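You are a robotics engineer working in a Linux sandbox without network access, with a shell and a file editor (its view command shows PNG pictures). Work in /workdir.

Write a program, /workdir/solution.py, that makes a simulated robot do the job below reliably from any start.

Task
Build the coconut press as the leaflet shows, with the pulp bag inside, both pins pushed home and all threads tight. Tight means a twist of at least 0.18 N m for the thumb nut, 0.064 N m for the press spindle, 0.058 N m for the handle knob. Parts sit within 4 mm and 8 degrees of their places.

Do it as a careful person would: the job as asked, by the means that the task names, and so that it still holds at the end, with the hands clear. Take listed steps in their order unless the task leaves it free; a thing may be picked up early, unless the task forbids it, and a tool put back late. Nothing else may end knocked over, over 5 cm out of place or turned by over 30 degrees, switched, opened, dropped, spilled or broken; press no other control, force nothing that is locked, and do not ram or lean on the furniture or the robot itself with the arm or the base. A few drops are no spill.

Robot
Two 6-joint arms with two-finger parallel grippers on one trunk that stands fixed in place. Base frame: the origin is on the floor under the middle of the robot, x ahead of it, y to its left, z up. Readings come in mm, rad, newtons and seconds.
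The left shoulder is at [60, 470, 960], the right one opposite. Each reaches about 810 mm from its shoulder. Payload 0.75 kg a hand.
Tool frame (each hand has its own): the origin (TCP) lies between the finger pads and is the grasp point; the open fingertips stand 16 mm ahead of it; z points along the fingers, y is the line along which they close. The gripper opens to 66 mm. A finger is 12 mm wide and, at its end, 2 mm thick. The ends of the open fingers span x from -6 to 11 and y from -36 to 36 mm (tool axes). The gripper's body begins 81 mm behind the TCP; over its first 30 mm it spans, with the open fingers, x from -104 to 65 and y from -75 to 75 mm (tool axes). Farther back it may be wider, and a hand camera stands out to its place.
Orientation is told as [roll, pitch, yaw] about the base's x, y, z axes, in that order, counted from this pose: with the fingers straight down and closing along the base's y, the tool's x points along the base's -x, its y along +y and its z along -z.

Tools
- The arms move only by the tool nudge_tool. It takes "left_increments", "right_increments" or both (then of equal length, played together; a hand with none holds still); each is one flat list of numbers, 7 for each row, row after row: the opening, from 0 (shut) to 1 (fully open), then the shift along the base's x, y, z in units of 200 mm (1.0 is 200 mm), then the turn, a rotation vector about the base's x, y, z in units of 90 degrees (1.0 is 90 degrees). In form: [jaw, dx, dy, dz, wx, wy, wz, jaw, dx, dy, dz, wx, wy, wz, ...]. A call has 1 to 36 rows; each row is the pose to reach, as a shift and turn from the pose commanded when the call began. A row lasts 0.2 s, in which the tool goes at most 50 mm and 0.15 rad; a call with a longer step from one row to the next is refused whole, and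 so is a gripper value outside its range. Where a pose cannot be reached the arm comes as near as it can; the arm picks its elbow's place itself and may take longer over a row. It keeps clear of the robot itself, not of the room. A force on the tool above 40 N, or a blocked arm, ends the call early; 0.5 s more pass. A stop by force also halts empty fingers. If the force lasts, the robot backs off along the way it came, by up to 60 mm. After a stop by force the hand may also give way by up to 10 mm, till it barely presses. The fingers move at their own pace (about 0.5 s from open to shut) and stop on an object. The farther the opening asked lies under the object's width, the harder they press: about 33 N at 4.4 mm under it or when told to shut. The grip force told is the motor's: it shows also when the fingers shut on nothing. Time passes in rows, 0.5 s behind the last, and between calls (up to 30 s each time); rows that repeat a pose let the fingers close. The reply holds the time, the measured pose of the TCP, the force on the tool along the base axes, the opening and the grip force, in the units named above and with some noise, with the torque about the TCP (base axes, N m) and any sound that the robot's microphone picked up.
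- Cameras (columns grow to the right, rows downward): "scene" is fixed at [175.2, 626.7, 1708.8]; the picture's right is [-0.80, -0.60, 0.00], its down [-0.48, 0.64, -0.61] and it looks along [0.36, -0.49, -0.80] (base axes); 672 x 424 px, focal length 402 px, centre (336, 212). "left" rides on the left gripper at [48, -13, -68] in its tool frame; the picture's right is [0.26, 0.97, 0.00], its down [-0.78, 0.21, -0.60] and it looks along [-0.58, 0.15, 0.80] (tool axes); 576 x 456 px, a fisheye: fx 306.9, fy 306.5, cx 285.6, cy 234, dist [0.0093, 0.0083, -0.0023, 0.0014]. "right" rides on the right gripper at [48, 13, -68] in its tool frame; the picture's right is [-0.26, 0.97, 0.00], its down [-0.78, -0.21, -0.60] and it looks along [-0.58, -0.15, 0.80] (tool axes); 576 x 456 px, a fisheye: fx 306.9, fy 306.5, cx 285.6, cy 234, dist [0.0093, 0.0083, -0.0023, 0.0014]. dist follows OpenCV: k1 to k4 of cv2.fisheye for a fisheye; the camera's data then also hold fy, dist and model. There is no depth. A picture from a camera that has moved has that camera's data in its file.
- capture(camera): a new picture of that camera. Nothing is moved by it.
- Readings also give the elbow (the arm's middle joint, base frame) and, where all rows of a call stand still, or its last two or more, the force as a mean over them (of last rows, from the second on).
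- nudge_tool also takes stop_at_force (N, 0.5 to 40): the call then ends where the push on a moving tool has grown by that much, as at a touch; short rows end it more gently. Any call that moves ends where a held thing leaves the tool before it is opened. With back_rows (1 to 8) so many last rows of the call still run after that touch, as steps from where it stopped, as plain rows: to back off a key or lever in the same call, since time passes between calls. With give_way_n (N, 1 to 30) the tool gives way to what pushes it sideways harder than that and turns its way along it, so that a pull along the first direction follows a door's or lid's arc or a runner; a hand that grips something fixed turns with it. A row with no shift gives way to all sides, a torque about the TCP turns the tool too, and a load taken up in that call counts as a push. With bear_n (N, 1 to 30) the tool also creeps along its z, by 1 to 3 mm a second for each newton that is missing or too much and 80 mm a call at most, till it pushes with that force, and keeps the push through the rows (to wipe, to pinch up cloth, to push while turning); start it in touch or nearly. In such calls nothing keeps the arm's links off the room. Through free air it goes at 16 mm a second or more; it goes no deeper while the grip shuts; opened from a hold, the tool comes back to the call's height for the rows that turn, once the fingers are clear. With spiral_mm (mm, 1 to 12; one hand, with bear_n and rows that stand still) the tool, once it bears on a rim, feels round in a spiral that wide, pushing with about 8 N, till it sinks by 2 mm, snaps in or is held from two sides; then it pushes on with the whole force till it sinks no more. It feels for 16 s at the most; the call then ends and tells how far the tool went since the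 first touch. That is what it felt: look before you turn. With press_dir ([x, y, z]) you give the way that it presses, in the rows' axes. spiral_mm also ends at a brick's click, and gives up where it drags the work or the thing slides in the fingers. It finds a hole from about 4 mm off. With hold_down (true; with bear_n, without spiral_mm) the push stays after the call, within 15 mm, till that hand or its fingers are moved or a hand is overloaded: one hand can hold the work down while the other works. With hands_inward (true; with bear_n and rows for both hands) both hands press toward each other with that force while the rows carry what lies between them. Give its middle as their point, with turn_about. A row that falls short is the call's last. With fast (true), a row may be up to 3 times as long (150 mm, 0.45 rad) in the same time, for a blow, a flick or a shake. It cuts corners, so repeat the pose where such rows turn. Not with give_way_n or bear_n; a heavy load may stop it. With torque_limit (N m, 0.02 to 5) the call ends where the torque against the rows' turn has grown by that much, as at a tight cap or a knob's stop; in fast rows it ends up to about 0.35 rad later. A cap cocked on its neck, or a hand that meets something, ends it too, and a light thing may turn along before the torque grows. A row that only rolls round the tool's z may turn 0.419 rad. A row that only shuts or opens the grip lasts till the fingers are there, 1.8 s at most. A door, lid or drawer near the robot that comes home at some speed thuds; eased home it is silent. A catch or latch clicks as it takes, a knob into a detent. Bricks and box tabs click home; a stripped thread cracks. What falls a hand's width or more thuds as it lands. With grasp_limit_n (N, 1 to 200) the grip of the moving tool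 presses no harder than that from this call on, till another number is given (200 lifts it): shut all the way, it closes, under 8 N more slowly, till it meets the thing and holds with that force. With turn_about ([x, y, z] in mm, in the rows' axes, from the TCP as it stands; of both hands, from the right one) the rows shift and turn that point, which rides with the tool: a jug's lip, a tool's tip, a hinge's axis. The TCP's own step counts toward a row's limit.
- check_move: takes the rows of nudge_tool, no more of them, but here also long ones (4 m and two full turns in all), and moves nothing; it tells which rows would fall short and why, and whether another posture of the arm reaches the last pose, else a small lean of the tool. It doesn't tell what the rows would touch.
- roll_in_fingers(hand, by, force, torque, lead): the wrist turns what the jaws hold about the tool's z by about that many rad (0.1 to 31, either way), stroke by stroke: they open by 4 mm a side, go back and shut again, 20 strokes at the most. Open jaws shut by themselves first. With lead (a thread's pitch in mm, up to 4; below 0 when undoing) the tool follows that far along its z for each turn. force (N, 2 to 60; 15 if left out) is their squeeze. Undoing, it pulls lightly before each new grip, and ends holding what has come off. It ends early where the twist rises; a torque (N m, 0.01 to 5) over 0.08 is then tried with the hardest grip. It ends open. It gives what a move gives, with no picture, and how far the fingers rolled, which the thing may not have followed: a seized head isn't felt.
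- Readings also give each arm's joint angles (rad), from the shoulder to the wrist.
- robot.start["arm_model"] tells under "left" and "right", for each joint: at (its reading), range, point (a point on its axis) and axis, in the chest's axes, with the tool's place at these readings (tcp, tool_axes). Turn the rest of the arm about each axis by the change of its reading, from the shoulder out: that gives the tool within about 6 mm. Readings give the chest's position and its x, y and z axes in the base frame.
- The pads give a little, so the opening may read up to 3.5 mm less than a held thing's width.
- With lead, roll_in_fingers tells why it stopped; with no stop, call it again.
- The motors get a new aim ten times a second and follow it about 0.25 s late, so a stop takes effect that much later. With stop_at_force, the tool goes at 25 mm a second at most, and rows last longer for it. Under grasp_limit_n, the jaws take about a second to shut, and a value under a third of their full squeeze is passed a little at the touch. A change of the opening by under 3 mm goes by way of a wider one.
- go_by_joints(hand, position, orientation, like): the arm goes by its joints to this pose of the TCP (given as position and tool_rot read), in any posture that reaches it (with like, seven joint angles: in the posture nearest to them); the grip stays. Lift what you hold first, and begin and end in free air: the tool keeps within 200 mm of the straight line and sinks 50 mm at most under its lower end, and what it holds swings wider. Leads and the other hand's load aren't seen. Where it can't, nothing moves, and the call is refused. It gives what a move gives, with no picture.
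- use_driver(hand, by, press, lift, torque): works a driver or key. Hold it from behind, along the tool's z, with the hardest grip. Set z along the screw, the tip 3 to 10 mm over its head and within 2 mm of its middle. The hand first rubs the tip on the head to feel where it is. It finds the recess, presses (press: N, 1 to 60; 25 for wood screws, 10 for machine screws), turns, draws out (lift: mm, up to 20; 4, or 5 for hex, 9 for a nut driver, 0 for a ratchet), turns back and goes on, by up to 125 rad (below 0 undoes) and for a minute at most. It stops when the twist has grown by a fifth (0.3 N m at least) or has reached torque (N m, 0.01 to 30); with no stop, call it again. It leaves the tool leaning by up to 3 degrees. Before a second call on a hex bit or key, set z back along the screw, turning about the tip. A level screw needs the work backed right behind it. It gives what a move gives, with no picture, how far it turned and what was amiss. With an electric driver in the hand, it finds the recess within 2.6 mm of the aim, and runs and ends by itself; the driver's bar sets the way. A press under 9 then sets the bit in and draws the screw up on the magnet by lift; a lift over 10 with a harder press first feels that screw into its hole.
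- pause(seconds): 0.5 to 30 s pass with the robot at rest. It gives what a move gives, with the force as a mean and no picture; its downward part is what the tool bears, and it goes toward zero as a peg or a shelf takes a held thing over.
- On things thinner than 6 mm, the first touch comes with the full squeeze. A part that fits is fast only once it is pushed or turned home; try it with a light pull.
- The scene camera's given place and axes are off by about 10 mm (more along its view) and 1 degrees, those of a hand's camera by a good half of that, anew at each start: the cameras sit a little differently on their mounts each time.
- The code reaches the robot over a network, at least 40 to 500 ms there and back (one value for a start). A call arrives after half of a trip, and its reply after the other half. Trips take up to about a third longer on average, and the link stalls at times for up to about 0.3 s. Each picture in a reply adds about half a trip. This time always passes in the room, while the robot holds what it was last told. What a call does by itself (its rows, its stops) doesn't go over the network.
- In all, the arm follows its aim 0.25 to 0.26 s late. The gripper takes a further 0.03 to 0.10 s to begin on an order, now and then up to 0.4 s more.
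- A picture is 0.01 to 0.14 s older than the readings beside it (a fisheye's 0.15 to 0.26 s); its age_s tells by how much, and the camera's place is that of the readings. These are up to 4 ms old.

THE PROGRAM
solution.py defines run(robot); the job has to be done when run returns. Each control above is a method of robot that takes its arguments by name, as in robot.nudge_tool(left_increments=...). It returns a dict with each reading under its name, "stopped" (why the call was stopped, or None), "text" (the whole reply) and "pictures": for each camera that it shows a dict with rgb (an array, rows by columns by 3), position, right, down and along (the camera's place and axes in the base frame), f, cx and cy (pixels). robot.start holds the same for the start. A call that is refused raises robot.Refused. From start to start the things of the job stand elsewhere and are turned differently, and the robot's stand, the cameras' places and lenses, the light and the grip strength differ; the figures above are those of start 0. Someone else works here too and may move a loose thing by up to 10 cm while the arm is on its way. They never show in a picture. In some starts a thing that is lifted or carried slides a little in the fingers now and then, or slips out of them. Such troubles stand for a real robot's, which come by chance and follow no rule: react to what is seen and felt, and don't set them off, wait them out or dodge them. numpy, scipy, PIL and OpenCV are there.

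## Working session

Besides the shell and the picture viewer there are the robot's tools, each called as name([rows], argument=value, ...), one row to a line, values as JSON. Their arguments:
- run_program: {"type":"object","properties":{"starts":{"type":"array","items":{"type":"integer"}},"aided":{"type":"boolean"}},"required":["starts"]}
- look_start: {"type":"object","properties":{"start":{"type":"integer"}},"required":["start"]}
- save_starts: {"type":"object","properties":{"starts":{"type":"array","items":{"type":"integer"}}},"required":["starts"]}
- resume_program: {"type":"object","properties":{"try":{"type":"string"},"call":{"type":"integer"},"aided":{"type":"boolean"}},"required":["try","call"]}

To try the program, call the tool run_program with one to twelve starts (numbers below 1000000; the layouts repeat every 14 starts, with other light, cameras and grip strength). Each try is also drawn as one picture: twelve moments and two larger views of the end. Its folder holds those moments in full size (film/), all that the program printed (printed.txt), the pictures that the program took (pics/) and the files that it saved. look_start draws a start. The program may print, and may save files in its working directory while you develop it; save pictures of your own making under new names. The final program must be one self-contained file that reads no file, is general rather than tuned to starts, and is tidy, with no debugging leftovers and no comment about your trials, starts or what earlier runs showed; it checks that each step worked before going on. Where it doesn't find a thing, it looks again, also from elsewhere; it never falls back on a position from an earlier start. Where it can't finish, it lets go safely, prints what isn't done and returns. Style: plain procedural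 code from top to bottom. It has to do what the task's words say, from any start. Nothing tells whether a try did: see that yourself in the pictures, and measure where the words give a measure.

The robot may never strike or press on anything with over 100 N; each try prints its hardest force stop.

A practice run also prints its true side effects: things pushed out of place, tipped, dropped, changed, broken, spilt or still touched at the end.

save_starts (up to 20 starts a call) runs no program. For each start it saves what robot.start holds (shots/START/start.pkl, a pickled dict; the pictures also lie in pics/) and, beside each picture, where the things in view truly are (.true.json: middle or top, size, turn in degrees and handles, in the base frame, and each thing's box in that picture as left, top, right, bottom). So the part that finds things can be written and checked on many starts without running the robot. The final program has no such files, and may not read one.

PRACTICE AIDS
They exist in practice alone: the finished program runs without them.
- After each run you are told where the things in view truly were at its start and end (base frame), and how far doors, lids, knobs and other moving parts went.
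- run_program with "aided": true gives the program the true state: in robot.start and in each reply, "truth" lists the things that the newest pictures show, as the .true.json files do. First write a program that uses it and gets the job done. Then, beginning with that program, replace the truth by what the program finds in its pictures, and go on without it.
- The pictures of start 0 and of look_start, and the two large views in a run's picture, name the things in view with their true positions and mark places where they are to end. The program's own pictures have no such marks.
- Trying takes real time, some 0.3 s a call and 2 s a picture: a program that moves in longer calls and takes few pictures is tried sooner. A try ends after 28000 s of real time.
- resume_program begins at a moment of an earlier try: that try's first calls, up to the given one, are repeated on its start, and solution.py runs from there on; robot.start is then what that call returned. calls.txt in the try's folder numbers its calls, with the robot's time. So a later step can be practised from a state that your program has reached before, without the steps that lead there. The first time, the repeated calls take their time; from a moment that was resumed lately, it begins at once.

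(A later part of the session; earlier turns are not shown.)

View /workdir/pics/a.png

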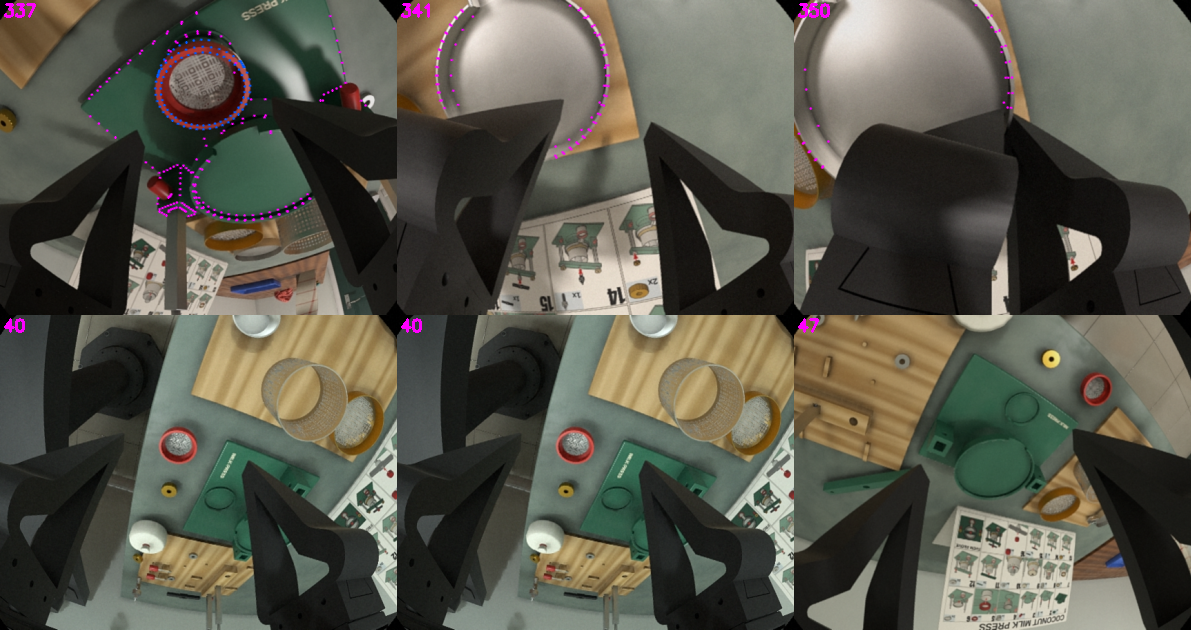

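```bash
cd /workdir; wc src/*.py; cat src/a_core.py src/b_shapes.py
```

```text
  258  1407 10146 src/a_core.py
  129  1262  8780 src/b_shapes.py
  276  1829 13652 src/c_see.py
  156  1161  8503 src/d_find.py
  207  1506 10648 src/e_move.py
  147   846  6395 src/f_survey.py
  265  1759 12946 src/g_hold.py
  104   663  4926 src/h_fit.py
  300  1795 13737 src/i_build.py
 1842 12228 89733 total
"""Build the coconut press with two arms, guided by the two hand cameras.

Lengths are in mm, angles in rad, poses are 4 x 4 matrices. The arms are read with an error of some degrees, so one
Kalman filter keeps the errors of both arms and the poses of all parts, fed by fitting edge models to the pictures.
"""
import cv2
import numpy as np
from scipy.spatial.transform import Rotation

HANDS = ('left', 'right')
OTHER = {'left': 'right', 'right': 'left'}
SIDE = {'left': -1, 'right': 1}
SHOULDER = {'left': np.array([60., 470, 960]), 'right': np.array([60., -470, 960])}
ELBOW_OFFSET, LINK, WRIST_TO_TCP, FULL_OPEN = 59.55, 300., 199.74, 66.
JOINT_LOW = np.array([-0.9, -1.3, 0.2, -2.3, 0.22, -2.9])
JOINT_HIGH = np.array([1.7, 1.21, 2.85, 2.3, 2.08, 2.9])
JOINT_STIFFNESS = np.array([200., 265, 227, 78, 37, 10.4]) * 1000
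JOINT_PLAY = np.array([2., 2, 2.5, 4, 4, 6]) / 1000
JOINT_FRICTION = np.array([2.4, 6.5, 6, 2.4, 3.2, 2.8]) / 1000
SAG = np.array([[0, 54, 0, 0, 0, 0], [0, 46.5, 18.5, 0, 0, 0], [0, 22, 9, 41, 23.5, 0]]) / 1e6
LEARN_LIMIT = np.array([[1, 6, 3, 1, 1, 1], [1.5, 6, 3, 1, 1, 1]]) / 1000
REACH = 597.
TABLE = 740.
DEG = np.pi / 180
UP = np.array([0., 0, 1])
inv, norm = np.linalg.inv, np.linalg.norm

RIG = {}
ARM = {}
PART = {}
FILTER = {}


class Failed(Exception):
    """A step did not work."""


def note(*words, seen=None):  #DEV
    pass  #DEV


# ---------------------------------------------------------------- poses and kinematics

def shift(v):
    v = np.asarray(v, float)
    T = np.tile(np.eye(4), v.shape[:-1] + (1, 1))
    T[..., :3, 3] = v
    return T


def turn(axis, angle):
    angle = np.asarray(angle, float)
    T = np.tile(np.eye(4), angle.shape + (1, 1))
    i, j = (axis + 1) % 3, (axis + 2) % 3
    T[..., i, i] = T[..., j, j] = np.cos(angle)
    T[..., j, i] = np.sin(angle)
    T[..., i, j] = -T[..., j, i]
    return T


def spin(vector):
    T = np.eye(4)
    T[:3, :3] = cv2.Rodrigues(np.array(vector, float))[0]
    return T


def apply(T, points):
    """Points (n x 3) carried by one pose or by a stack of poses."""
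    return points @ np.swapaxes(T[..., :3, :3], -1, -2) + T[..., None, :3, 3]


def at(T, point):
    return T[..., :3, :3] @ np.asarray(point, float) + T[..., :3, 3]


def twisted(T, twist):
    """The pose shifted by twist[:3] and turned about its own origin by twist[3:]."""
    out = spin(twist[3:]) @ T
    out[:3, 3] = T[:3, 3] + twist[:3]
    return out


def twist_between(A, B):
    return np.r_[B[:3, 3] - A[:3, 3], Rotation.from_matrix(B[:3, :3] @ A[:3, :3].T).as_rotvec()]


def lever(offset):
    """Matrix that turns a twist about one point into the same twist about a point that far off."""
    M = np.eye(6)
    M[:3, 3:] = np.cross(np.eye(3), offset).T
    return M


def tool_pose(point, heading, tilt, roll=0.):
    """Fingers down, then leant by tilt so that they point toward heading."""
    return shift(point) @ turn(2, heading) @ turn(1, -np.asarray(tilt)) @ turn(2, roll) @ turn(1, np.pi)


def frames(h, q):
    """The frames of the six joints and of the tool."""
    s = SIDE[h]
    out = [shift(SHOULDER[h]) @ turn(2, s * q[..., 0])]
    out.append(out[-1] @ turn(1, q[..., 1]))
    out.append(out[-1] @ shift((ELBOW_OFFSET, 0, LINK)) @ turn(1, q[..., 2] - np.pi / 2))
    out.append(out[-1] @ shift((LINK, 0, 0)) @ turn(0, s * q[..., 3]))
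    out.append(out[-1] @ turn(1, q[..., 4]))
    out.append(out[-1] @ turn(0, s * q[..., 5]))
    out.append(out[-1] @ shift((WRIST_TO_TCP, 0, 0)) @ turn(1, np.pi / 2))
    return out


def forward(h, q):
    return frames(h, q)[6]


def inverse(h, T):
    """Joint angles for tool poses, and how far the wrist then is from the shoulder."""
    wrist = T[..., :3, 3] - WRIST_TO_TCP * T[..., :3, 2] - SHOULDER[h]
    far, upper, crook = norm(wrist, axis=-1), np.hypot(ELBOW_OFFSET, LINK), np.arctan2(ELBOW_OFFSET, LINK)
    waist = np.arctan2(wrist[..., 1], wrist[..., 0])
    bend = np.arccos(np.clip((far ** 2 - upper ** 2 - LINK ** 2) / (2 * upper * LINK), -1, 1))
    shoulder = np.arccos(wrist[..., 2] / far) - np.arctan2(LINK * np.sin(bend), upper + LINK * np.cos(bend)) - crook
    M = turn(1, np.pi / 2 - shoulder - bend - crook) @ turn(2, -waist) @ T @ turn(1, -np.pi / 2)
    s = SIDE[h]
    return np.stack([s * waist, shoulder, bend + crook, s * np.arctan2(M[..., 1, 0], -M[..., 2, 0]),
                     np.arccos(np.clip(M[..., 0, 0], -1, 1)), s * np.arctan2(M[..., 0, 1], M[..., 0, 2])], -1), far


def jacobian(h, q, point):
    """Twist of the hand about the point, per joint angle."""
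    F = frames(h, q)
    s = SIDE[h]
    axes = np.array([s * F[0][:3, 2], F[1][:3, 1], F[2][:3, 1], s * F[3][:3, 0], F[4][:3, 1], s * F[5][:3, 0]])
    return np.r_[np.cross(axes, point - np.array([T[:3, 3] for T in F[:6]])).T, axes.T]


# ---------------------------------------------------------------- talking to the robot

def take_reply(reply):
    """Keep a reply; the coarse joint readings are refined by the finer reading of the tool's pose."""
    RIG['reply'] = reply
    for h in HANDS:
        q = np.delete(reply[h + '_joint angles'], 2)
        read = shift(reply[h + '_position']) @ turn(1, np.pi)
        read[:3, :3] = Rotation.from_euler('xyz', reply[h + '_tool_rot']).as_matrix() @ read[:3, :3]
        T = forward(h, q)
        weight = np.repeat([10., 2000], 3)
        rows = np.r_[jacobian(h, q, T[:3, 3]) * weight[:, None], 1600 * np.eye(6)]
        q = q + np.linalg.lstsq(rows, np.r_[twist_between(T, read) * weight, np.zeros(6)], rcond=None)[0]
        ARM[h].update(read=q, width=reply[h + '_width'])


def joint_error(h):
    """What the true joint angles have beyond their readings."""
    x = FILTER['x'][ARM[h]['slot']]
    return x[6:12] + x[12:]


def joints(h):
    return ARM[h]['read'] + joint_error(h)


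def tool(h):
    return forward(h, joints(h))


def lead(h, q, way):
    """How far the command must be ahead of joints that move in the given directions, against sag and friction."""
    F = frames(h, q)
    arms = np.diff([jacobian(h, q, F[k][:3, 3])[2] for k in (2, 3, 6)], axis=0, prepend=0)
    sag = (SAG * arms).sum(0) + ARM[h]['load'] * arms.sum(0) / JOINT_STIFFNESS
    friction = JOINT_FRICTION + (0, 0.53 * abs(sag[1]), 0, 0, 0, 0)
    learnt = ARM[h]['learnt']
    return learnt[0] + sag + way * (friction + learnt[1])


def renew_command(h, rise=0.):
    """Rows count from the last command, which is not read back: replace it by one that is known exactly."""
    q = ARM[h]['read']
    T = shift(rise * UP) @ forward(h, q + lead(h, q, 0))
    angles = Rotation.from_matrix((T @ turn(1, np.pi))[:3, :3]).as_euler('xyz')
    try:
        take_reply(RIG['robot'].go_by_joints(hand=h, position=T[:3, 3].tolist(), orientation=angles.tolist()))
    except RIG['robot'].Refused:
        note('REFUSED renew')  #DEV
        T = forward(h, q)
    ARM[h]['command'] = T


def play(h, commands):
    """Send joint commands, one a row. Tells whether they ran to their end."""
    arm = ARM[h]
    poses = [arm['command']]
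    for T in forward(h, np.array(commands)):
        last, gap = poses[-1], twist_between(poses[-1], T)
        count = int(max(norm(gap[:3]) / 49, norm(gap[3:]) / 0.148)) + 1
        poses += [twisted(last, gap * (i + 1) / count) for i in range(count)]
    for first in range(1, len(poses), 36):
        batch = poses[first:first + 36]
        rows = [np.r_[arm['jaw'] / FULL_OPEN, twist_between(arm['command'], T) / np.repeat([200, np.pi / 2], 3)]
                for T in batch]
        take_reply(RIG['robot'].nudge_tool(**{h + '_increments': np.ravel(rows).tolist()}))
        arm['command'] = batch[-1]
        if RIG['reply']['stopped'] or 'out of reach' in RIG['reply']['text']:
            note('STOPPED', RIG['reply']['stopped'], [l for l in RIG['reply']['text'].split('\n') if 'reach' in l])  #DEV
            renew_command(h)
            return False
    return True


def send(h, path, learn=0., extra=0.):
    """Go through true joint angles, one a row, and end with no strain on the joints. extra adds to the commands."""
    arm = ARM[h]
    path = np.vstack([arm['read'], path - joint_error(h)])
    ways = [np.zeros(6)]
    for step in np.diff(path, axis=0):
        ways.append(np.clip(ways[-1] + step / 0.0008, -1, 1))
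    commands = [q + lead(h, q, way) + extra for q, way in zip(path, ways[1:2] + ways[1:])]
    if not play(h, commands + [commands[-1], path[-1] + lead(h, path[-1], 0)]):
        return False
    miss = learn * np.clip(path[-1] - arm['read'], -0.008, 0.008) * (np.abs(ways[-1]) > 0.99)
    arm['learnt'] = np.clip(arm['learnt'] + np.array([miss, miss * ways[-1]]) / 2, -LEARN_LIMIT, LEARN_LIMIT)
    return True


def joint_line(h, start, end, pace=1.):
    """Joint angles from start to end, one a row, easing in and out."""
    probe = forward(h, np.linspace(start, end, 9))
    steps = np.array([twist_between(A, B) for A, B in zip(probe, probe[1:])])
    rows = 8 * max(norm(steps[:, :3], axis=1).max() / 44, norm(steps[:, 3:], axis=1).max() / 0.138) / pace
    weights = np.r_[0.5, np.ones(int(rows)), 0.5, 0.15]
    return start + np.outer(np.cumsum(weights) / weights.sum(), end - start)


def set_jaw(h, opening, force=200):
    """Open or shut the fingers; the arm keeps its command."""
    if opening and ARM[h]['jaw'] == min(opening, FULL_OPEN):
        return
    ARM[h]['jaw'] = min(opening, FULL_OPEN)
    rows = [ARM[h]['jaw'] / FULL_OPEN, 0, 0, 0, 0, 0, 0] * 2
    take_reply(RIG['robot'].nudge_tool(**{h + '_increments': rows}, grasp_limit_n=force))


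def start_up(robot):
    """Set up the state, and give each arm a command that is known exactly."""
    cv2.setNumThreads(1)
    RIG.update(robot=robot, random=np.random.default_rng(0))
    PART.clear()
    spread = np.tile(np.r_[4, 4, 6, [0.01] * 3, [0.014] * 3, [0.04] * 3, JOINT_PLAY], 2)
    FILTER.update(x=np.zeros(36), cov=np.diag(spread ** 2))
    for k, h in enumerate(HANDS):
        ARM[h] = dict(slot=np.arange(18) + 18 * k, jaw=FULL_OPEN, learnt=np.zeros((2, 6)), seen_from=np.zeros(6),
                      gain=np.ones(3), load=0.)
    take_reply(robot.start)
    for h in HANDS:
        renew_command(h, 3)


# ---------------------------------------------------------------- shapes of the parts
# An edge sample is a row of point, direction and radius (not zero for the outline of a cylinder).
# A solid is a row of roundness, centre x and y, two sizes (half sides, or inner and outer radius), bottom and top.

def ring(r, z, centre=(0, 0), n=40, arc=(0, 360)):
    a = DEG * (arc[0] + (arc[1] - arc[0]) * (np.arange(n) + 0.5) / n)
    return np.c_[centre[0] + r * np.cos(a), centre[1] + r * np.sin(a), z + 0 * a, -np.sin(a), np.cos(a), 0 * a, 0 * a]


def line(a, b, n=8, r=0.):
    along = np.subtract(b, a) / norm(np.subtract(b, a))
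    return np.c_[np.linspace(a, b, n + 2)[1:-1], np.tile(along, (n, 1)), np.full(n, r)]


def flanks(r, z0, z1, n=6):
    return np.r_[line((0, 0, z0), (0, 0, z1), n, r), line((0, 0, z0), (0, 0, z1), n, -r)]


def oblong(hx, hy, z, centre=(0, 0), n=(5, 5)):
    corner = [(centre[0] + a * hx, centre[1] + b * hy, z) for a, b in ((-1, -1), (1, -1), (1, 1), (-1, 1))]
    return np.vstack([line(corner[i], corner[(i + 1) % 4], n[i % 2]) for i in range(4)])


def uprights(hx, hy, z0, z1, centre=(0, 0), n=6):
    corners = [(centre[0] + a * hx, centre[1] + b * hy) for a in (-1, 1) for b in (-1, 1)]
    return np.vstack([line((*c, z0), (*c, z1), n) for c in corners])


def cross_hole(r, x, y, z):
    return ring(r, y, (x, z), 14)[:, [0, 2, 1, 3, 5, 4, 6]]


def tube(inner, outer, z0, z1, centre=(0, 0)):
    return 1, *centre, inner, outer, z0, z1


def box(hx, hy, z0, z1, centre=(0, 0)):
    return 0, *centre, hx, hy, z0, z1


def shape(edges, solids, colour=None, paint=(), level=0., turns=0):
    """paint: points of the given colour. level: height of the clearest edges. turns: half turns that look unlike."""
    solids = np.array(solids, float).reshape(-1, 7)
    paint = np.vstack(paint)[:, :3] if colour else None
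    edges = np.vstack(edges)
    return dict(edges=edges, solids=solids, colour=colour, paint=paint, level=level, turns=turns,
                radius=norm(edges[:, :3], axis=1).max() + 5)


SOCKETS = ((-95, 33), (95, 33))
MIDDLE, CUP_RING, RACK = (0, 33), (0, -63), (70, -30)
SHAPES = {
    'board': shape([oblong(160, 140, 10, n=(36, 36))], [box(160, 140, 0, 10)],
                   'wood', [oblong(150, 130, 10), oblong(120, 100, 10)], 10, 1),
    'rack': shape([oblong(160, 140, 10, n=(36, 36)), oblong(18, 95, 32.4, RACK, (4, 14))],
                  [box(160, 140, 0, 10), box(18, 95, 0, 32.4, RACK)]
                  + [box(18, 4, 0, 18, (135, y)) for y in (70, -70)] + [box(15, 4, 0, 18, (5, y)) for y in (-30, -100)]
                  + [box(10, 8, 0, 29, (-92, y)) for y in (0, -56)],
                  'wood', [oblong(150, 130, 10), oblong(120, 100, 10)], 10, 2),
    'leaflet': shape([line((0, -210, 0), (0, 210, 0), 40), line((0, -210, 0), (0, -210, 200), 20),
                      line((0, 210, 0), (0, 210, 200), 20)], [box(10, 210, 0, 300, (10, 0))],
                     'white', [line((0, -210, 5), (0, 210, 5), 40)], 0, 2),
    'unknown': shape([oblong(90, 100, 190)], [box(90, 100, 0, 190)]),
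    'base': shape([oblong(110.2, 97.2, z, n=(16, 16)) + (0, 0, 0, 0, 0, 0, r) for z in (1.5, 8.5) for r in (-1.5, 1.5)]
                  + [ring(r, z, MIDDLE, 36, (-72, 252)) for r, z in ((62, 68.4), (60.4, 68.4), (60.4, 63))]
                  + [ring(r, z, MIDDLE, 24) for r, z in ((61.8, 53.2), (39.7, 20.9), (49.9, 10))]
                  + [ring(r, 12, CUP_RING, 20) for r in (27.8, 26.2)]
                  + [e for c in SOCKETS for e in (
                      oblong(14.9, 14.9, 59.4, c, (7, 7)), oblong(14.9, 14.9, 10, c), oblong(7.5, 7.5, 59.4, c),
                      uprights(14.9, 14.9, 10, 59, c), cross_hole(3.5, c[0], 18.1, 45.8))],
                  [box(111.6, 98.6, 1.5, 8.5), box(110.2, 97.2, 0, 10), tube(0, 61.8, 53.2, 63, MIDDLE),
                   tube(60.4, 62, 62, 68.4, MIDDLE), tube(0, 39.7, 0, 58, MIDDLE)] + [box(14.9, 14.9, 0, 59.4, c) for c in SOCKETS],
                  'green', [oblong(100, 88, 10), ring(40, 63, MIDDLE, 8)], 10, 2),
    'column': shape([uprights(7, 7, 3, 139, n=16), oblong(7, 7, 139), oblong(7, 7, 2.5), flanks(3.8, 139, 177, 14),
                     ring(3.2, 179, n=14), ring(3.8, 157, n=10), cross_hole(3.2, 0, -7, 25.4), cross_hole(3.2, 0, 7, 25.4)],
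                    [box(7, 7, 2.5, 139), tube(0, 3.7, 139, 178)], 'steel', [oblong(5.5, 5.5, 139)], 139, 1),
    'pin': shape([flanks(7.9, 39, 59, 8), flanks(2.8, 8, 36, 12), flanks(2.3, 3, 5, 2), ring(6.8, 61, n=24), ring(6.2, 37, n=24),
                  ring(0.8, 0, n=6)], [tube(0, 7.8, 38.5, 59.5), tube(0, 6.2, 37, 61), tube(0, 2.7, 8, 40)],
                 'red', [ring(8, 45, n=10), ring(8, 55, n=10)], 12, 2),
    'cup': shape([ring(27.2, 32), ring(25.4, 32), ring(23.7, 2, n=20), ring(24.6, 0, n=20)],
                 [tube(25.4, 27.2, 28, 32), tube(24.4, 25.6, 6, 28), tube(0, 24, 0, 2)], 'steel',
                 [ring(26.3, 32, n=12), ring(12, 2, n=8)], 32),
    'sieve': shape([ring(28, 25), ring(24.8, 25), ring(28, 9.9), flanks(28, 10, 25, 4)],
                   [tube(24.8, 28, 9.9, 25), tube(0, 18, 0, 9)], 'red', [ring(26.5, 25, n=16)], 25),
    'pan': shape([ring(r, z, n=n, arc=(-78, 258)) for r, z, n in ((58.3, 18, 56), (56.9, 18, 56), (56.9, 1.8, 28), (58.3, 0.5, 28))]
                 + [line((x, -58, 13.2), (x, -86, 13.2), 12) for x in (-11.5, 11.5)] + [line((-9, -86, 2), (9, -86, 2))],
                 [tube(56.9, 58.3, 0.5, 18), tube(0, 57, 0.5, 1.8), box(11.5, 14, 0, 2, (0, -72))]
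                 + [box(0.7, 14, 0, 13.2, (x, -72)) for x in (-10.8, 10.8)],
                 'steel', [ring(40, 2, n=12), line((0, -58, 3), (0, -86, 3), 6)], 18, 2),
    'dish': shape([ring(52.3, 26, n=56), ring(51.2, 26, n=56), ring(51.2, 3.8), ring(52.3, 0)],
                  [tube(51.2, 52.3, 0, 26), tube(0, 52, 0, 3.8)], 'brass', [ring(51.2, 20, n=20), ring(52.3, 20, n=20)], 26),
    'barrel': shape([ring(47.3, 70, n=56), ring(45.6, 70, n=56), ring(45.6, 0, n=28), ring(47.3, 0, n=28),
                     flanks(47.3, 0, 70)], [tube(45.6, 47.3, 0, 70)], 'steel', [ring(46.5, 70, n=24)], 70),
    'bag': shape([ring(39.5, 33), flanks(40, 5, 32), ring(38, 1), ring(8.5, 54, n=16), ring(7.6, 44.3, n=16), flanks(7.8, 41, 48, 4)],
                 [tube(0, 39.5, 3, 33), tube(0, 33, 0, 38), tube(0, 7.6, 0, 54)],
                 'white', [ring(30, 39, n=12), ring(18, 40, n=8)], 32),
    'disc': shape([ring(42.1, 7.2), ring(42.1, 0, n=24), ring(15.3, 40, n=28), ring(16, 7.2, n=16), flanks(16, 7, 39)],
                  [tube(0, 42.1, 0, 7.2), tube(0, 15.9, 0, 39.3)], 'steel', [ring(34, 7.2, n=12), ring(8, 40, n=6)], 7),
    'bar': shape([oblong(111, 15, 18, n=(26, 6)), oblong(111, 15, 0, n=(16, 4)), uprights(111, 15, 0, 18, n=3),
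                  ring(4.2, 18, (-95, 0), 14), ring(4.2, 18, (95, 0), 14), ring(7, 18, n=20)],
                 [box(111, 15, 0, 18)], 'green', [oblong(104, 10, 18, n=(10, 1))], 18, 1),
    'washer': shape([ring(10.8, 6, n=28), ring(4, 6, n=14), ring(10.8, 0, n=20)], [tube(0, 10.8, 0, 6)],
                    'steel', [ring(7.5, 6, n=10)], 6),
    'nut': shape([ring(13.7, 14, n=32), ring(3.9, 14, n=12), ring(13.7, 0, n=28), flanks(13.7, 0, 14, 3)],
                 [tube(0, 13.7, 0, 14)], 'brass', [ring(9, 14, n=10)], 14),
    'spindle': shape([flanks(6.9, 3, 46, 12), ring(13.2, 46.3, n=32), ring(13.2, 61.5, n=32), flanks(13.2, 46, 61.5),
                      uprights(4.8, 4.8, 61.5, 73.5, n=5), oblong(4.8, 4.8, 73.5, n=(4, 4)), oblong(4.8, 4.8, 61.6, n=(4, 4)),
                      flanks(2.5, 74, 84, 5), ring(2, 85, n=6)],
                     [tube(0, 6.8, 0, 47), tube(0, 13.2, 46.3, 61.5), box(4.8, 4.8, 61, 73.5), tube(0, 2.4, 73, 85)],
                     'steel', [ring(10, 61.5, n=10)], 62, 0.5),
    'handle': shape([e for z in (0.3, 11.7) for s in (-1, 1) for e in (
        line((15, 7.1 * s, z), (60, 7.1 * s, z)), line((-15, 7.1 * s, z), (-60, 7.1 * s, z)),
        line((59.8 * s, -7, z), (59.8 * s, 7, z), 4))] + [oblong(13.8, 11.7, 12), oblong(13.8, 11.7, 0), oblong(5.4, 5.4, 12, n=(4, 4))],
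                    [box(59.8, 7.1, 0.3, 11.7), box(13.8, 11.7, 0, 12)], 'black',
                    [line((15, 0, 12), (60, 0, 12)), line((-15, 0, 12), (-60, 0, 12))], 12, 1),
    'knob': shape([ring(11.3, 19, n=32), ring(11.3, 1, n=28), flanks(12, 2, 18)], [tube(0, 12, 2.5, 17.5), tube(0, 10, 0, 19)],
                  'red', [ring(8, 20, n=10), ring(3, 20, n=4)], 18),
}


def finger_edges(width):
    sides = []
    for s in (-1, 1):
        y = s * (width / 2 + np.array([1.9, 13.23, 0, 5.53]))
        sides += [line((7.97, y[0], 16), (13.19, y[1], -10), 14), line((-1.81, y[2], 16), (-22, y[3], -40), 20),
                  line((7, y[2], 16), (-0.8, y[2], 16), 6)]
    return np.vstack(sides)
```

```bash
cd /workdir; cat src/g_hold.py src/h_fit.py
```

```text
# ---------------------------------------------------------------- choosing a grasp, and taking hold

PAD = np.array([3., 0, 9])
BACK_OFF = 45.
ROUND, TWOFOLD, ONE_WAY = np.arange(0, 360, 15), (0, 180), (0,)
STEEP, ANY_TILT = np.arange(-45, 46, 5), np.arange(-70, 71, 5)


def hold(point, heading, width, cost=0., lean=0):
    """point: where the fingertips' lowest corner goes. lean: how far the fingers close off level. In degrees."""
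    return shift(point) @ turn(2, heading * DEG) @ turn(0, lean * DEG), width, cost


def rim(radius, z, wall, angles=(90,), cost=0.):
    return [hold((radius * np.cos(a * DEG), radius * np.sin(a * DEG), z), a + way, wall, cost)
            for a in angles for way in (-90, 90)]


# For each kind: the turns that leave it alike, the tilts of the tool, the squeeze in N, and the holds.
HOLDS = {
    'base': (ONE_WAY, STEEP, 200, [hold((*c, 32), a, 30) for c in SOCKETS for a in (0, 90, 180, 270)]),
    'column': (TWOFOLD, np.arange(-100, 101, 10), 200,
               [hold((0, 0, z), a, 14, abs(z - 70) / 60) for z in (52, 70, 90, 110, 122) for a in (0, 90)]),
    'pin': (ROUND, np.r_[-140:-19:5, 20:141:5], 200, [hold((0, 0, z), 0, 16, abs(z - 44) / 15) for z in (35, 44, 49)]),
    'cup': (ROUND, ANY_TILT, 15, [hold((0, 0, 16), 0, 53)] + rim(26, 16, 1.5, cost=1.5)),
    'sieve': (ROUND, ANY_TILT, 15, [hold((0, 0, 11), 0, 56.2)] + rim(26.5, 12, 3.2, cost=1)),
    'pan': (ONE_WAY, STEEP, 200, rim(57.4, 8, 1.8, range(-45, 226, 15))),
    'dish': (ROUND, STEEP, 200, rim(51.75, 15, 1.5)),
    'barrel': (ROUND, STEEP, 200, rim(46.45, 52, 1.7)),
    'bag': (ROUND, ANY_TILT, 200, [hold((0, 0, 42), 0, 16)]),
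    'disc': (ROUND, ANY_TILT, 200, [hold((0, 0, 22), 0, 32)]),
    'bar': (TWOFOLD, ANY_TILT, 200, [hold((x, 0, 2.5 + 0.3 * abs(lean)), 0, 30, (x / 25) ** 2 + abs(lean) / 4, lean)
                                     for x in range(-45, 46, 15) for lean in (-15, -8, 0, 8, 15)]),
    'washer': (ROUND, ANY_TILT, 20, [hold((0, 0, 0.7), 0, 21.6)]),
    'nut': (ROUND, ANY_TILT, 200, [hold((0, 0, 2), 0, 27.4)]),
    'spindle': (ROUND, np.arange(-130, 131, 5), 200,
                [hold((0, 0, 47), 0, 26.2), hold((0, 0, 52), 0, 26.2, 0.5), hold((0, 0, 22), 0, 13.8, 1.5)]),
    'handle': (TWOFOLD, ANY_TILT, 200, [hold((0, 0, 1.5), 0, 23.4)] + [
        hold((x, 0, 1.5 + 0.2 * abs(lean)), 0, 14, abs(x) / 50 + abs(lean) / 4, lean)
        for x in (-45, -25, 25, 45) for lean in (-15, 0, 15)]),
    'knob': (ROUND, ANY_TILT, 200, [hold((0, 0, 4), 0, 24)]),
}


def grasps(name):
    """Tool poses in the part's frame, by like turn and by grasp, with each grasp's width and cost."""
    kind = name.split()[0]
    turns, tilts, _, holds = HOLDS[kind]
    places, widths, costs = zip(*holds)
    tilts = tilts * DEG
    rise = np.outer((16 - PAD[2]) * np.abs(np.cos(tilts)) + 5 * np.abs(np.sin(tilts)), UP)
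    poses = np.vstack([place @ tool_pose(rise, 0, tilts) @ shift(-PAD) for place in places])
    slant = {'pin': 0.2 * (tilts > 0), 'column': 1.5 * np.cos(tilts - 0.1) ** 4}.get(kind, np.minimum(2.5 * tilts ** 2, 4))
    return turn(2, np.multiply(turns, DEG))[:, None] @ poses, np.repeat(widths, len(tilts)), np.add.outer(costs, slant).ravel()


def gape(width):
    return min(width + 13, FULL_OPEN)


def backed(T, far, upward=True):
    """Tool poses drawn back, and up in the plane between the fingers."""
    way = upward * (UP - T[..., :3, 1] * T[..., 2:3, 1]) - T[..., :3, 2]
    return shift(far * way / (norm(way, axis=-1, keepdims=True) + 1e-9)) @ T


def grasp_costs(h, name, T, lift, watch=None):
    """The cost of each grasp for coming to the part at that pose, and for moving it from there by lift."""
    poses, widths, _ = grasps(name)
    costs, part = np.zeros(poses.shape[:2]), PART[name]
    PART[name] = dict(part, T=T, holder=None, lost=False)
    for width in set(widths):
        tools = (T @ poses[:, widths == width]).reshape(-1, 4, 4)
        cost = effort(h, tools, width + 7)
        for share, U, opening, skip in ((0.5, backed(tools, 12), gape(width), ()), (0.5, backed(tools, BACK_OFF), gape(width), ()),
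                                        (0.3, shift(lift / 2) @ tools, width, (name,)), (0.5, shift(lift) @ tools, width, (name,))):
            fine = np.isfinite(cost)
            cost[fine] += share * effort(h, U[fine], opening, skip)
        if watch:
            cost[fine] += blindness(h, shift(0.8 * lift) @ tools[fine], watch)
        costs[:, widths == width] = cost.reshape(len(poses), -1)
    PART[name] = part
    return costs


def spot(pic, name, *steps):
    """Look for a part in a picture, allowing step by step for its having moved by about so many mm."""
    for mm in steps:
        before = FILTER['cov'].copy()
        slacken(name, mm)
        if observe(pic, name, 0.55 if name == 'base' else 0.45):
            return True
        FILTER['cov'] = before
    return False


def sight(h):
    """A picture, steadied on the big things."""
    pic = snap(h)
    for name in ('fingers', 'rack', 'board'):
        observe(pic, name, 0.55)
    pic['base'] = spot(pic, 'base', 0.7, 4)
    return pic


def slacken(name, mm):
    """Allow for the part having moved by about so much; the base takes along what is built on it."""
    part, angle = PART[name], min(mm / shape_of(name)['radius'], mm / 40)
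    if part['holder']:
        loosen(name, mm * np.array([1, 0.1, 1, 0.007, 0.03, 0.007]), PAD)
    elif name == 'base':
        root = np.zeros((len(FILTER['cov']), 6))
        for other in [part] + [other for other in PART.values() if other['built']]:
            root[other['slot']] = lever((other['T'] - part['T'])[:3, 3]) * mm * FLAT
        FILTER['cov'] += root @ root.T
    else:
        loosen(name, (mm, mm, mm / 2, angle, angle, angle))


def reach_for(h, name, grasp, width, tolerance=1.):
    """Bring the open fingers round the part, looking at it on the way."""
    set_jaw(h, max(gape(width), 40))
    expected, upward = pose(name) @ grasp, not held(OTHER[h])
    travel(h, backed(expected, BACK_OFF, upward))
    for far in (BACK_OFF, 17):
        if far < BACK_OFF:
            set_jaw(h, gape(width))
            glide(h, backed(pose(name) @ grasp, far, upward))
        if not spot(sight(h), name, far / 25, far / 10) and far == BACK_OFF:
            PART[name]['doubt'] = True
            raise Failed('the %s is not where it was' % name)
        if norm(at(pose(name) @ grasp, PAD) - at(expected, PAD)) > 12:
            raise Failed('the %s has moved' % name)
    T = pose(name) @ grasp
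    glide(h, T, 5)
    trim(h, PAD, at(T, PAD), tolerance)


def grip(h, name, grasp, width):
    """Shut the fingers on the part, which settles between them."""
    off = twist_between(np.eye(4), inv(tool(h) @ shift(PAD)) @ pose(name) @ grasp @ shift(PAD)) * (1, 0, 1, 0, 1, 0)
    set_jaw(h, 0, HOLDS[name.split()[0]][2])
    note('grip', name, ARM[h]['width'], width, off[:3])  #DEV
    if not -4.5 < ARM[h]['width'] - width < 3:
        let_go(h, width)
        PART[name]['doubt'] = True
        raise Failed('the fingers missed the %s' % name)
    put(name, twisted(shift(PAD), off) @ shift(-PAD) @ inv(grasp), (0.3, 0.3, 0.3, 0, 0, 0), h)
    loosen(name, np.array([0.7, 0, 0.7, 0.02, 0.03, 0.02]) + abs(grasp[2, 1]) * np.array([6, 6, 6, 0.6, 0, 0.5]), PAD)
    PART[name].update(width=ARM[h]['width'], built=False)


def check_hold(h):
    """Look at the part in the fingers, in which it may have slid. Gives the picture."""
    name, pic = held(h), sight(h)
    if ARM[h]['width'] < PART[name]['width'] - 4 or not spot(pic, name, 1.5, 4):
        put(name, pose(name), LOOSE)
        PART[name]['lost'] = True
        raise Failed('the %s slipped out of the fingers' % name)
    return pic


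def let_go(h, width, far=BACK_OFF):
    """Open the fingers and draw them back."""
    if held(h):
        put(held(h), pose(held(h)), LOOSE * (0.5, 0.5, 0.5, 0.3, 0.3, 0.3))
    T, upward = tool(h), not held(OTHER[h])
    set_jaw(h, width + 8)
    glide(h, backed(T, 18, upward), 5)
    set_jaw(h, max(gape(width), 30))
    glide(h, backed(T, far, upward))


def pick(h, name, grasp, width):
    park(OTHER[h])
    reach_for(h, name, grasp, width)
    grip(h, name, grasp, width)
    T = tool(h)
    for rise in (15, 32, 45) if name.startswith('column') else (40,):
        glide(h, shift(rise * UP) @ T, 6, True)
    check_hold(h)


def best_grasp(name, start, goals, lift, watch=None):
    """The cheapest hand and grasp to take the part from start to one of the goals: cost, hand, grasp and width."""
    poses, widths, own = grasps(name)
    options = []
    for h in HANDS:
        cost = grasp_costs(h, name, start, 45 * UP) + own
        if np.isfinite(cost).any():
            cost = cost + np.min([grasp_costs(h, name, goal, lift, watch).min(0) for goal in goals], axis=0)
        i, k = np.unravel_index(cost.argmin(), cost.shape)
        options.append((cost[i, k], h, poses[i, k], widths[k]))
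    note('grasp', name, [(o[1], round(float(o[0]), 1), round(np.arccos(-o[2][2, 2]) / DEG)) for o in options])  #DEV
    return min(options, key=lambda option: option[0])


def free_spots(name, keep_out=()):
    """Level places with room for the part and the fingers, those that both hands reach easily first."""
    floor, size = ground(MAP), norm(shape_of(name)['edges'][:, :2], axis=1).max()
    patch = cv2.getStructuringElement(cv2.MORPH_ELLIPSE, (2 * int(size / CELL) + 9,) * 2)
    level = (cv2.dilate(floor, patch) == cv2.erode(floor, patch)) & (MAP[..., 0] > table_front() + size + 12)
    spots = np.dstack([MAP, floor])[::4, ::4][level[::4, ::4]]
    room = np.full(len(spots), np.inf)
    for other, T in [(n, pose(n)) for n, part in PART.items() if n != name and not part['lost']] + list(keep_out):
        solids = shape_of(other)['solids'][other in ('rack', 'board'):]
        room = np.minimum(room, distance(apply(inv(T), spots), solids - (0, 0, 0, 0, 0, 80, 0)) - size)
    cost = np.max([norm(spots - SHOULDER[h], axis=1) for h in HANDS], axis=0) + 4 * np.maximum(35 - room, 0)
    cost[room < 12] = np.inf
    out = []
    while len(out) < 5 and np.isfinite(cost.min()):
        out.append(shift(spots[cost.argmin()]))
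        cost[norm(spots - out[-1][:3, 3], axis=1) < 45] = np.inf
    return out


def table_front():
    return pose('rack')[0, 3] - 200


def plan_hand_over(name, goals, lift, watch):
    """A grasp for each hand, and a pose in the air at which the part goes from the one to the other."""
    poses, widths, own = grasps(name)
    meetings = np.tile(np.eye(4), (900, 1, 1))
    meetings[:, :3, :3] = Rotation.random(900, random_state=1).as_matrix()
    meetings = shift((330, 0, 1020)) @ meetings @ shift(-at(poses, PAD).mean((0, 1)))
    behind = np.hstack([at(poses[0], (3, 0, z)) for z in (9, -20)])
    behind[:, [0, 3]] *= len(poses) < 3
    crowding = 4 * np.exp(-norm(behind[:, None] - behind, axis=-1) / 30)
    best = (np.inf,)
    for h in HANDS:
        first = grasp_costs(h, name, pose(name), 45 * UP) + own
        second = np.min([grasp_costs(OTHER[h], name, goal, lift, watch).min(0) for goal in goals], axis=0) + own
        pairs = first.min(0)[:, None] + second
        for k, m in zip(*np.unravel_index(np.argsort(pairs + crowding, axis=None)[:500], pairs.shape)):
            if pairs[k, m] + 1.5 >= best[0]:
                continue
            giving = poses[first[:, k].argmin(), k]
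            gaps = np.min([gap_between(hand_balls(h, backed(giving, a, False)[None], widths[k] + 8),
                                       hand_balls(OTHER[h], backed(poses[:, m], b, False), gape(widths[m]) + b / 3))
                           for a, b in ((0, 0), (25, 0), (0, 20), (0, BACK_OFF))], axis=0)
            for j in np.argsort(-gaps)[:min(np.sum(gaps > 3), 3)]:
                both = (h, giving), (OTHER[h], poses[j, m])
                cost = pairs[k, m] + 4 * np.exp(-gaps[j] / 7) + sum(
                    strain(hand, backed(meetings @ grasp, far, False)) / 2 + 0.2 * (1 + (meetings @ grasp)[:, 2, 2]) ** 2
                    for hand, grasp in both for far in (0, BACK_OFF))
                for i in np.argsort(cost)[:5]:
                    arms = [balls(hand, inverse(hand, meetings[i:i + 1] @ grasp)[0], 30) for hand, grasp in both]
                    if cost[i] < best[0] and min(gaps_to_room(*arm, (name,)).min() for arm in arms) > 25 and gap_between(*arms) > -3:
                        best = cost[i], h, giving, widths[k], meetings[i], poses[j, m], widths[m]
                        note('  meet', cost[i], gaps[j], at(giving, PAD), giving[:3, 2], at(poses[j, m], PAD), poses[j, m][:3, 2])  #DEV
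    return best


def hand_over(name, h, giving, first_width, meeting, taking, width):
    pick(h, name, giving, first_width)
    travel(h, meeting @ inv(PART[name]['T']))
    check_hold(h)
    reach_for(OTHER[h], name, taking, width)
    grip(OTHER[h], name, taking, width)
    let_go(h, first_width)
    park(h)
    check_hold(OTHER[h])


# ---------------------------------------------------------------- putting parts in their places

def hover(h, find_goals, depth, guides, to_turn=False):
    """Hold the part just outside its place, lined up by pictures of it and of the guides. Gives the goal."""
    name = held(h)
    turns = turn(2, DEG * np.array(HOLDS[name.split()[0]][0]))

    def tools(height):
        return (np.array(find_goals())[:, None] @ turns @ shift(height * UP) @ inv(PART[name]['T'])).reshape(-1, 4, 4)

    cost = sum(effort(h, T, ARM[h]['width'] + 6, (name,), 7) for T in (tools(1), tools(depth + 20), backed(tools(0), 20)))
    cost += blindness(h, tools(depth + 10), 'base') * (guides == ['base'])
    if not np.isfinite(cost.min()):
        raise Failed('the %s cannot be put in as it is held' % name)
    k = widest_arc(cost)[1] if to_turn else cost.argmin()
    travel(h, tools(depth + 20)[k])
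    pic = check_hold(h)
    seen = [spot(pic, guide, 1, 3) for guide in guides if guide != 'base']
    if guides and not any(seen) and not pic['base']:
        PART['base']['doubt'] = True
        raise Failed('the place for the %s was not seen' % name)
    for height in (9, 3):
        glide(h, tools(depth + height)[k], 5)
        pic = sight(h)
        for each in [name] + [guide for guide in guides if guide != 'base']:
            spot(pic, each, 0.5)
    trim(h, PART[name]['T'][:3, 3], (tools(depth + 2)[k] @ PART[name]['T'])[:3, 3], 0.5, find_goals()[0][:3, 2])
    return tools(0)[k] @ PART[name]['T']


def offset(h, goal):
    """Where the held part is, in the frame of its goal."""
    return at(inv(goal), pose(held(h))[:3, 3])


def wiggle(h, goal, radius, push):
    """Rub the part round in a spiral while leaning on it."""
    share = np.linspace(0, 1, 26)
    size = radius * np.minimum(1.5 * share + 0.15, np.minimum(1, 6 * (1 - share)))
    path = np.c_[size * np.cos(19 * share), size * np.sin(19 * share), np.full(26, -push)] - offset(h, goal) * (1, 1, 0)
    send(h, small_steps(h, pose(held(h))[:3, 3], path @ goal[:3, :3].T))


def slide_in(h, goal, push=4., slack=1.2, stride=7.):
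    """Lower the held part along its axis till it is home, and wiggle it where it sticks."""
    stuck = 0
    while True:
        before = offset(h, goal)[2]
        aim = max(before - stride, -push)
        glide(h, goal @ shift(aim * UP) @ inv(PART[held(h)]['T']), 2.5, True)
        after = offset(h, goal)[2]
        note('  slide', offset(h, goal), aim)  #DEV
        if after < slack and aim < -push / 2:
            return
        if before - after < 0.35 * (before - aim):
            stuck += 1
            if stuck > 4:
                raise Failed('the %s does not go in' % held(h))
            wiggle(h, goal, 0.6 + 0.8 * stuck, push + stuck)
            note('  wiggled', offset(h, goal))  #DEV


def widest_arc(costs):
    """Among costs round a circle, the best run for a clockwise stroke: its worth, first index and number of steps."""
    worth = np.array([np.cumsum(1 - np.roll(costs[::-1], first + 1)[:21] / 4) for first in range(len(costs))])
    first, steps = np.unravel_index(worth.argmax(), worth.shape)
    return worth.max(), first, steps


def swing(h, centre, grasp, start, end, drop=0., press=0.):
    """Carry the tool round the upright axis through centre, from one angle to another."""
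    shares = np.linspace(0, 1, int(abs(end - start) / 0.135) + 3)[1:]
    poses = shift(centre - np.outer(drop * shares + press, UP)) @ turn(2, start + (end - start) * shares) @ grasp
    if not send(h, inverse(h, poses)[0]):
        raise Failed('the %s arm was stopped while turning' % h)


def best_stroke(name, heights):
    """The hand, grasp and angles that turn the standing part farthest at each of the heights."""
    poses, widths, own = grasps(name)
    options, part = [], PART[name]
    for h in HANDS:
        costs = []
        for height in heights:
            PART[name] = dict(part, T=shift((*part['T'][:2, 3], height)))
            costs.append(effort(h, (PART[name]['T'] @ poses).reshape(-1, 4, 4), gape(widths[0]), (name,)).reshape(poses.shape[:2]))
        for k, cost in enumerate(np.max(costs, axis=0).T):
            worth, first, steps = widest_arc(cost)
            options.append((worth - own[k], h, poses[0, k], widths[k], ROUND[first] * DEG, (ROUND[first] - ROUND[steps]) * DEG))
    PART[name] = part
    return max(options, key=lambda option: option[0])[1:]


def start_thread(h, goal):
    """Lean the held part on its thread and give it a first stroke."""
    name = held(h)
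    grasp = inv(PART[name]['T'])
    start = np.arctan2(goal[1, 0], goal[0, 0])
    centre = np.r_[goal[:2, 3], pose(name)[2, 3]]
    free = np.isfinite(effort(h, shift(centre) @ turn(2, start - ROUND * DEG) @ grasp, ARM[h]['width'] + 8, (name,)))
    swing(h, centre, grasp, start, start - ROUND[max(np.argmin(free) - 1, 0)] * DEG, 1, 4)
    note('started', offset(h, goal), np.argmin(free))  #DEV
```

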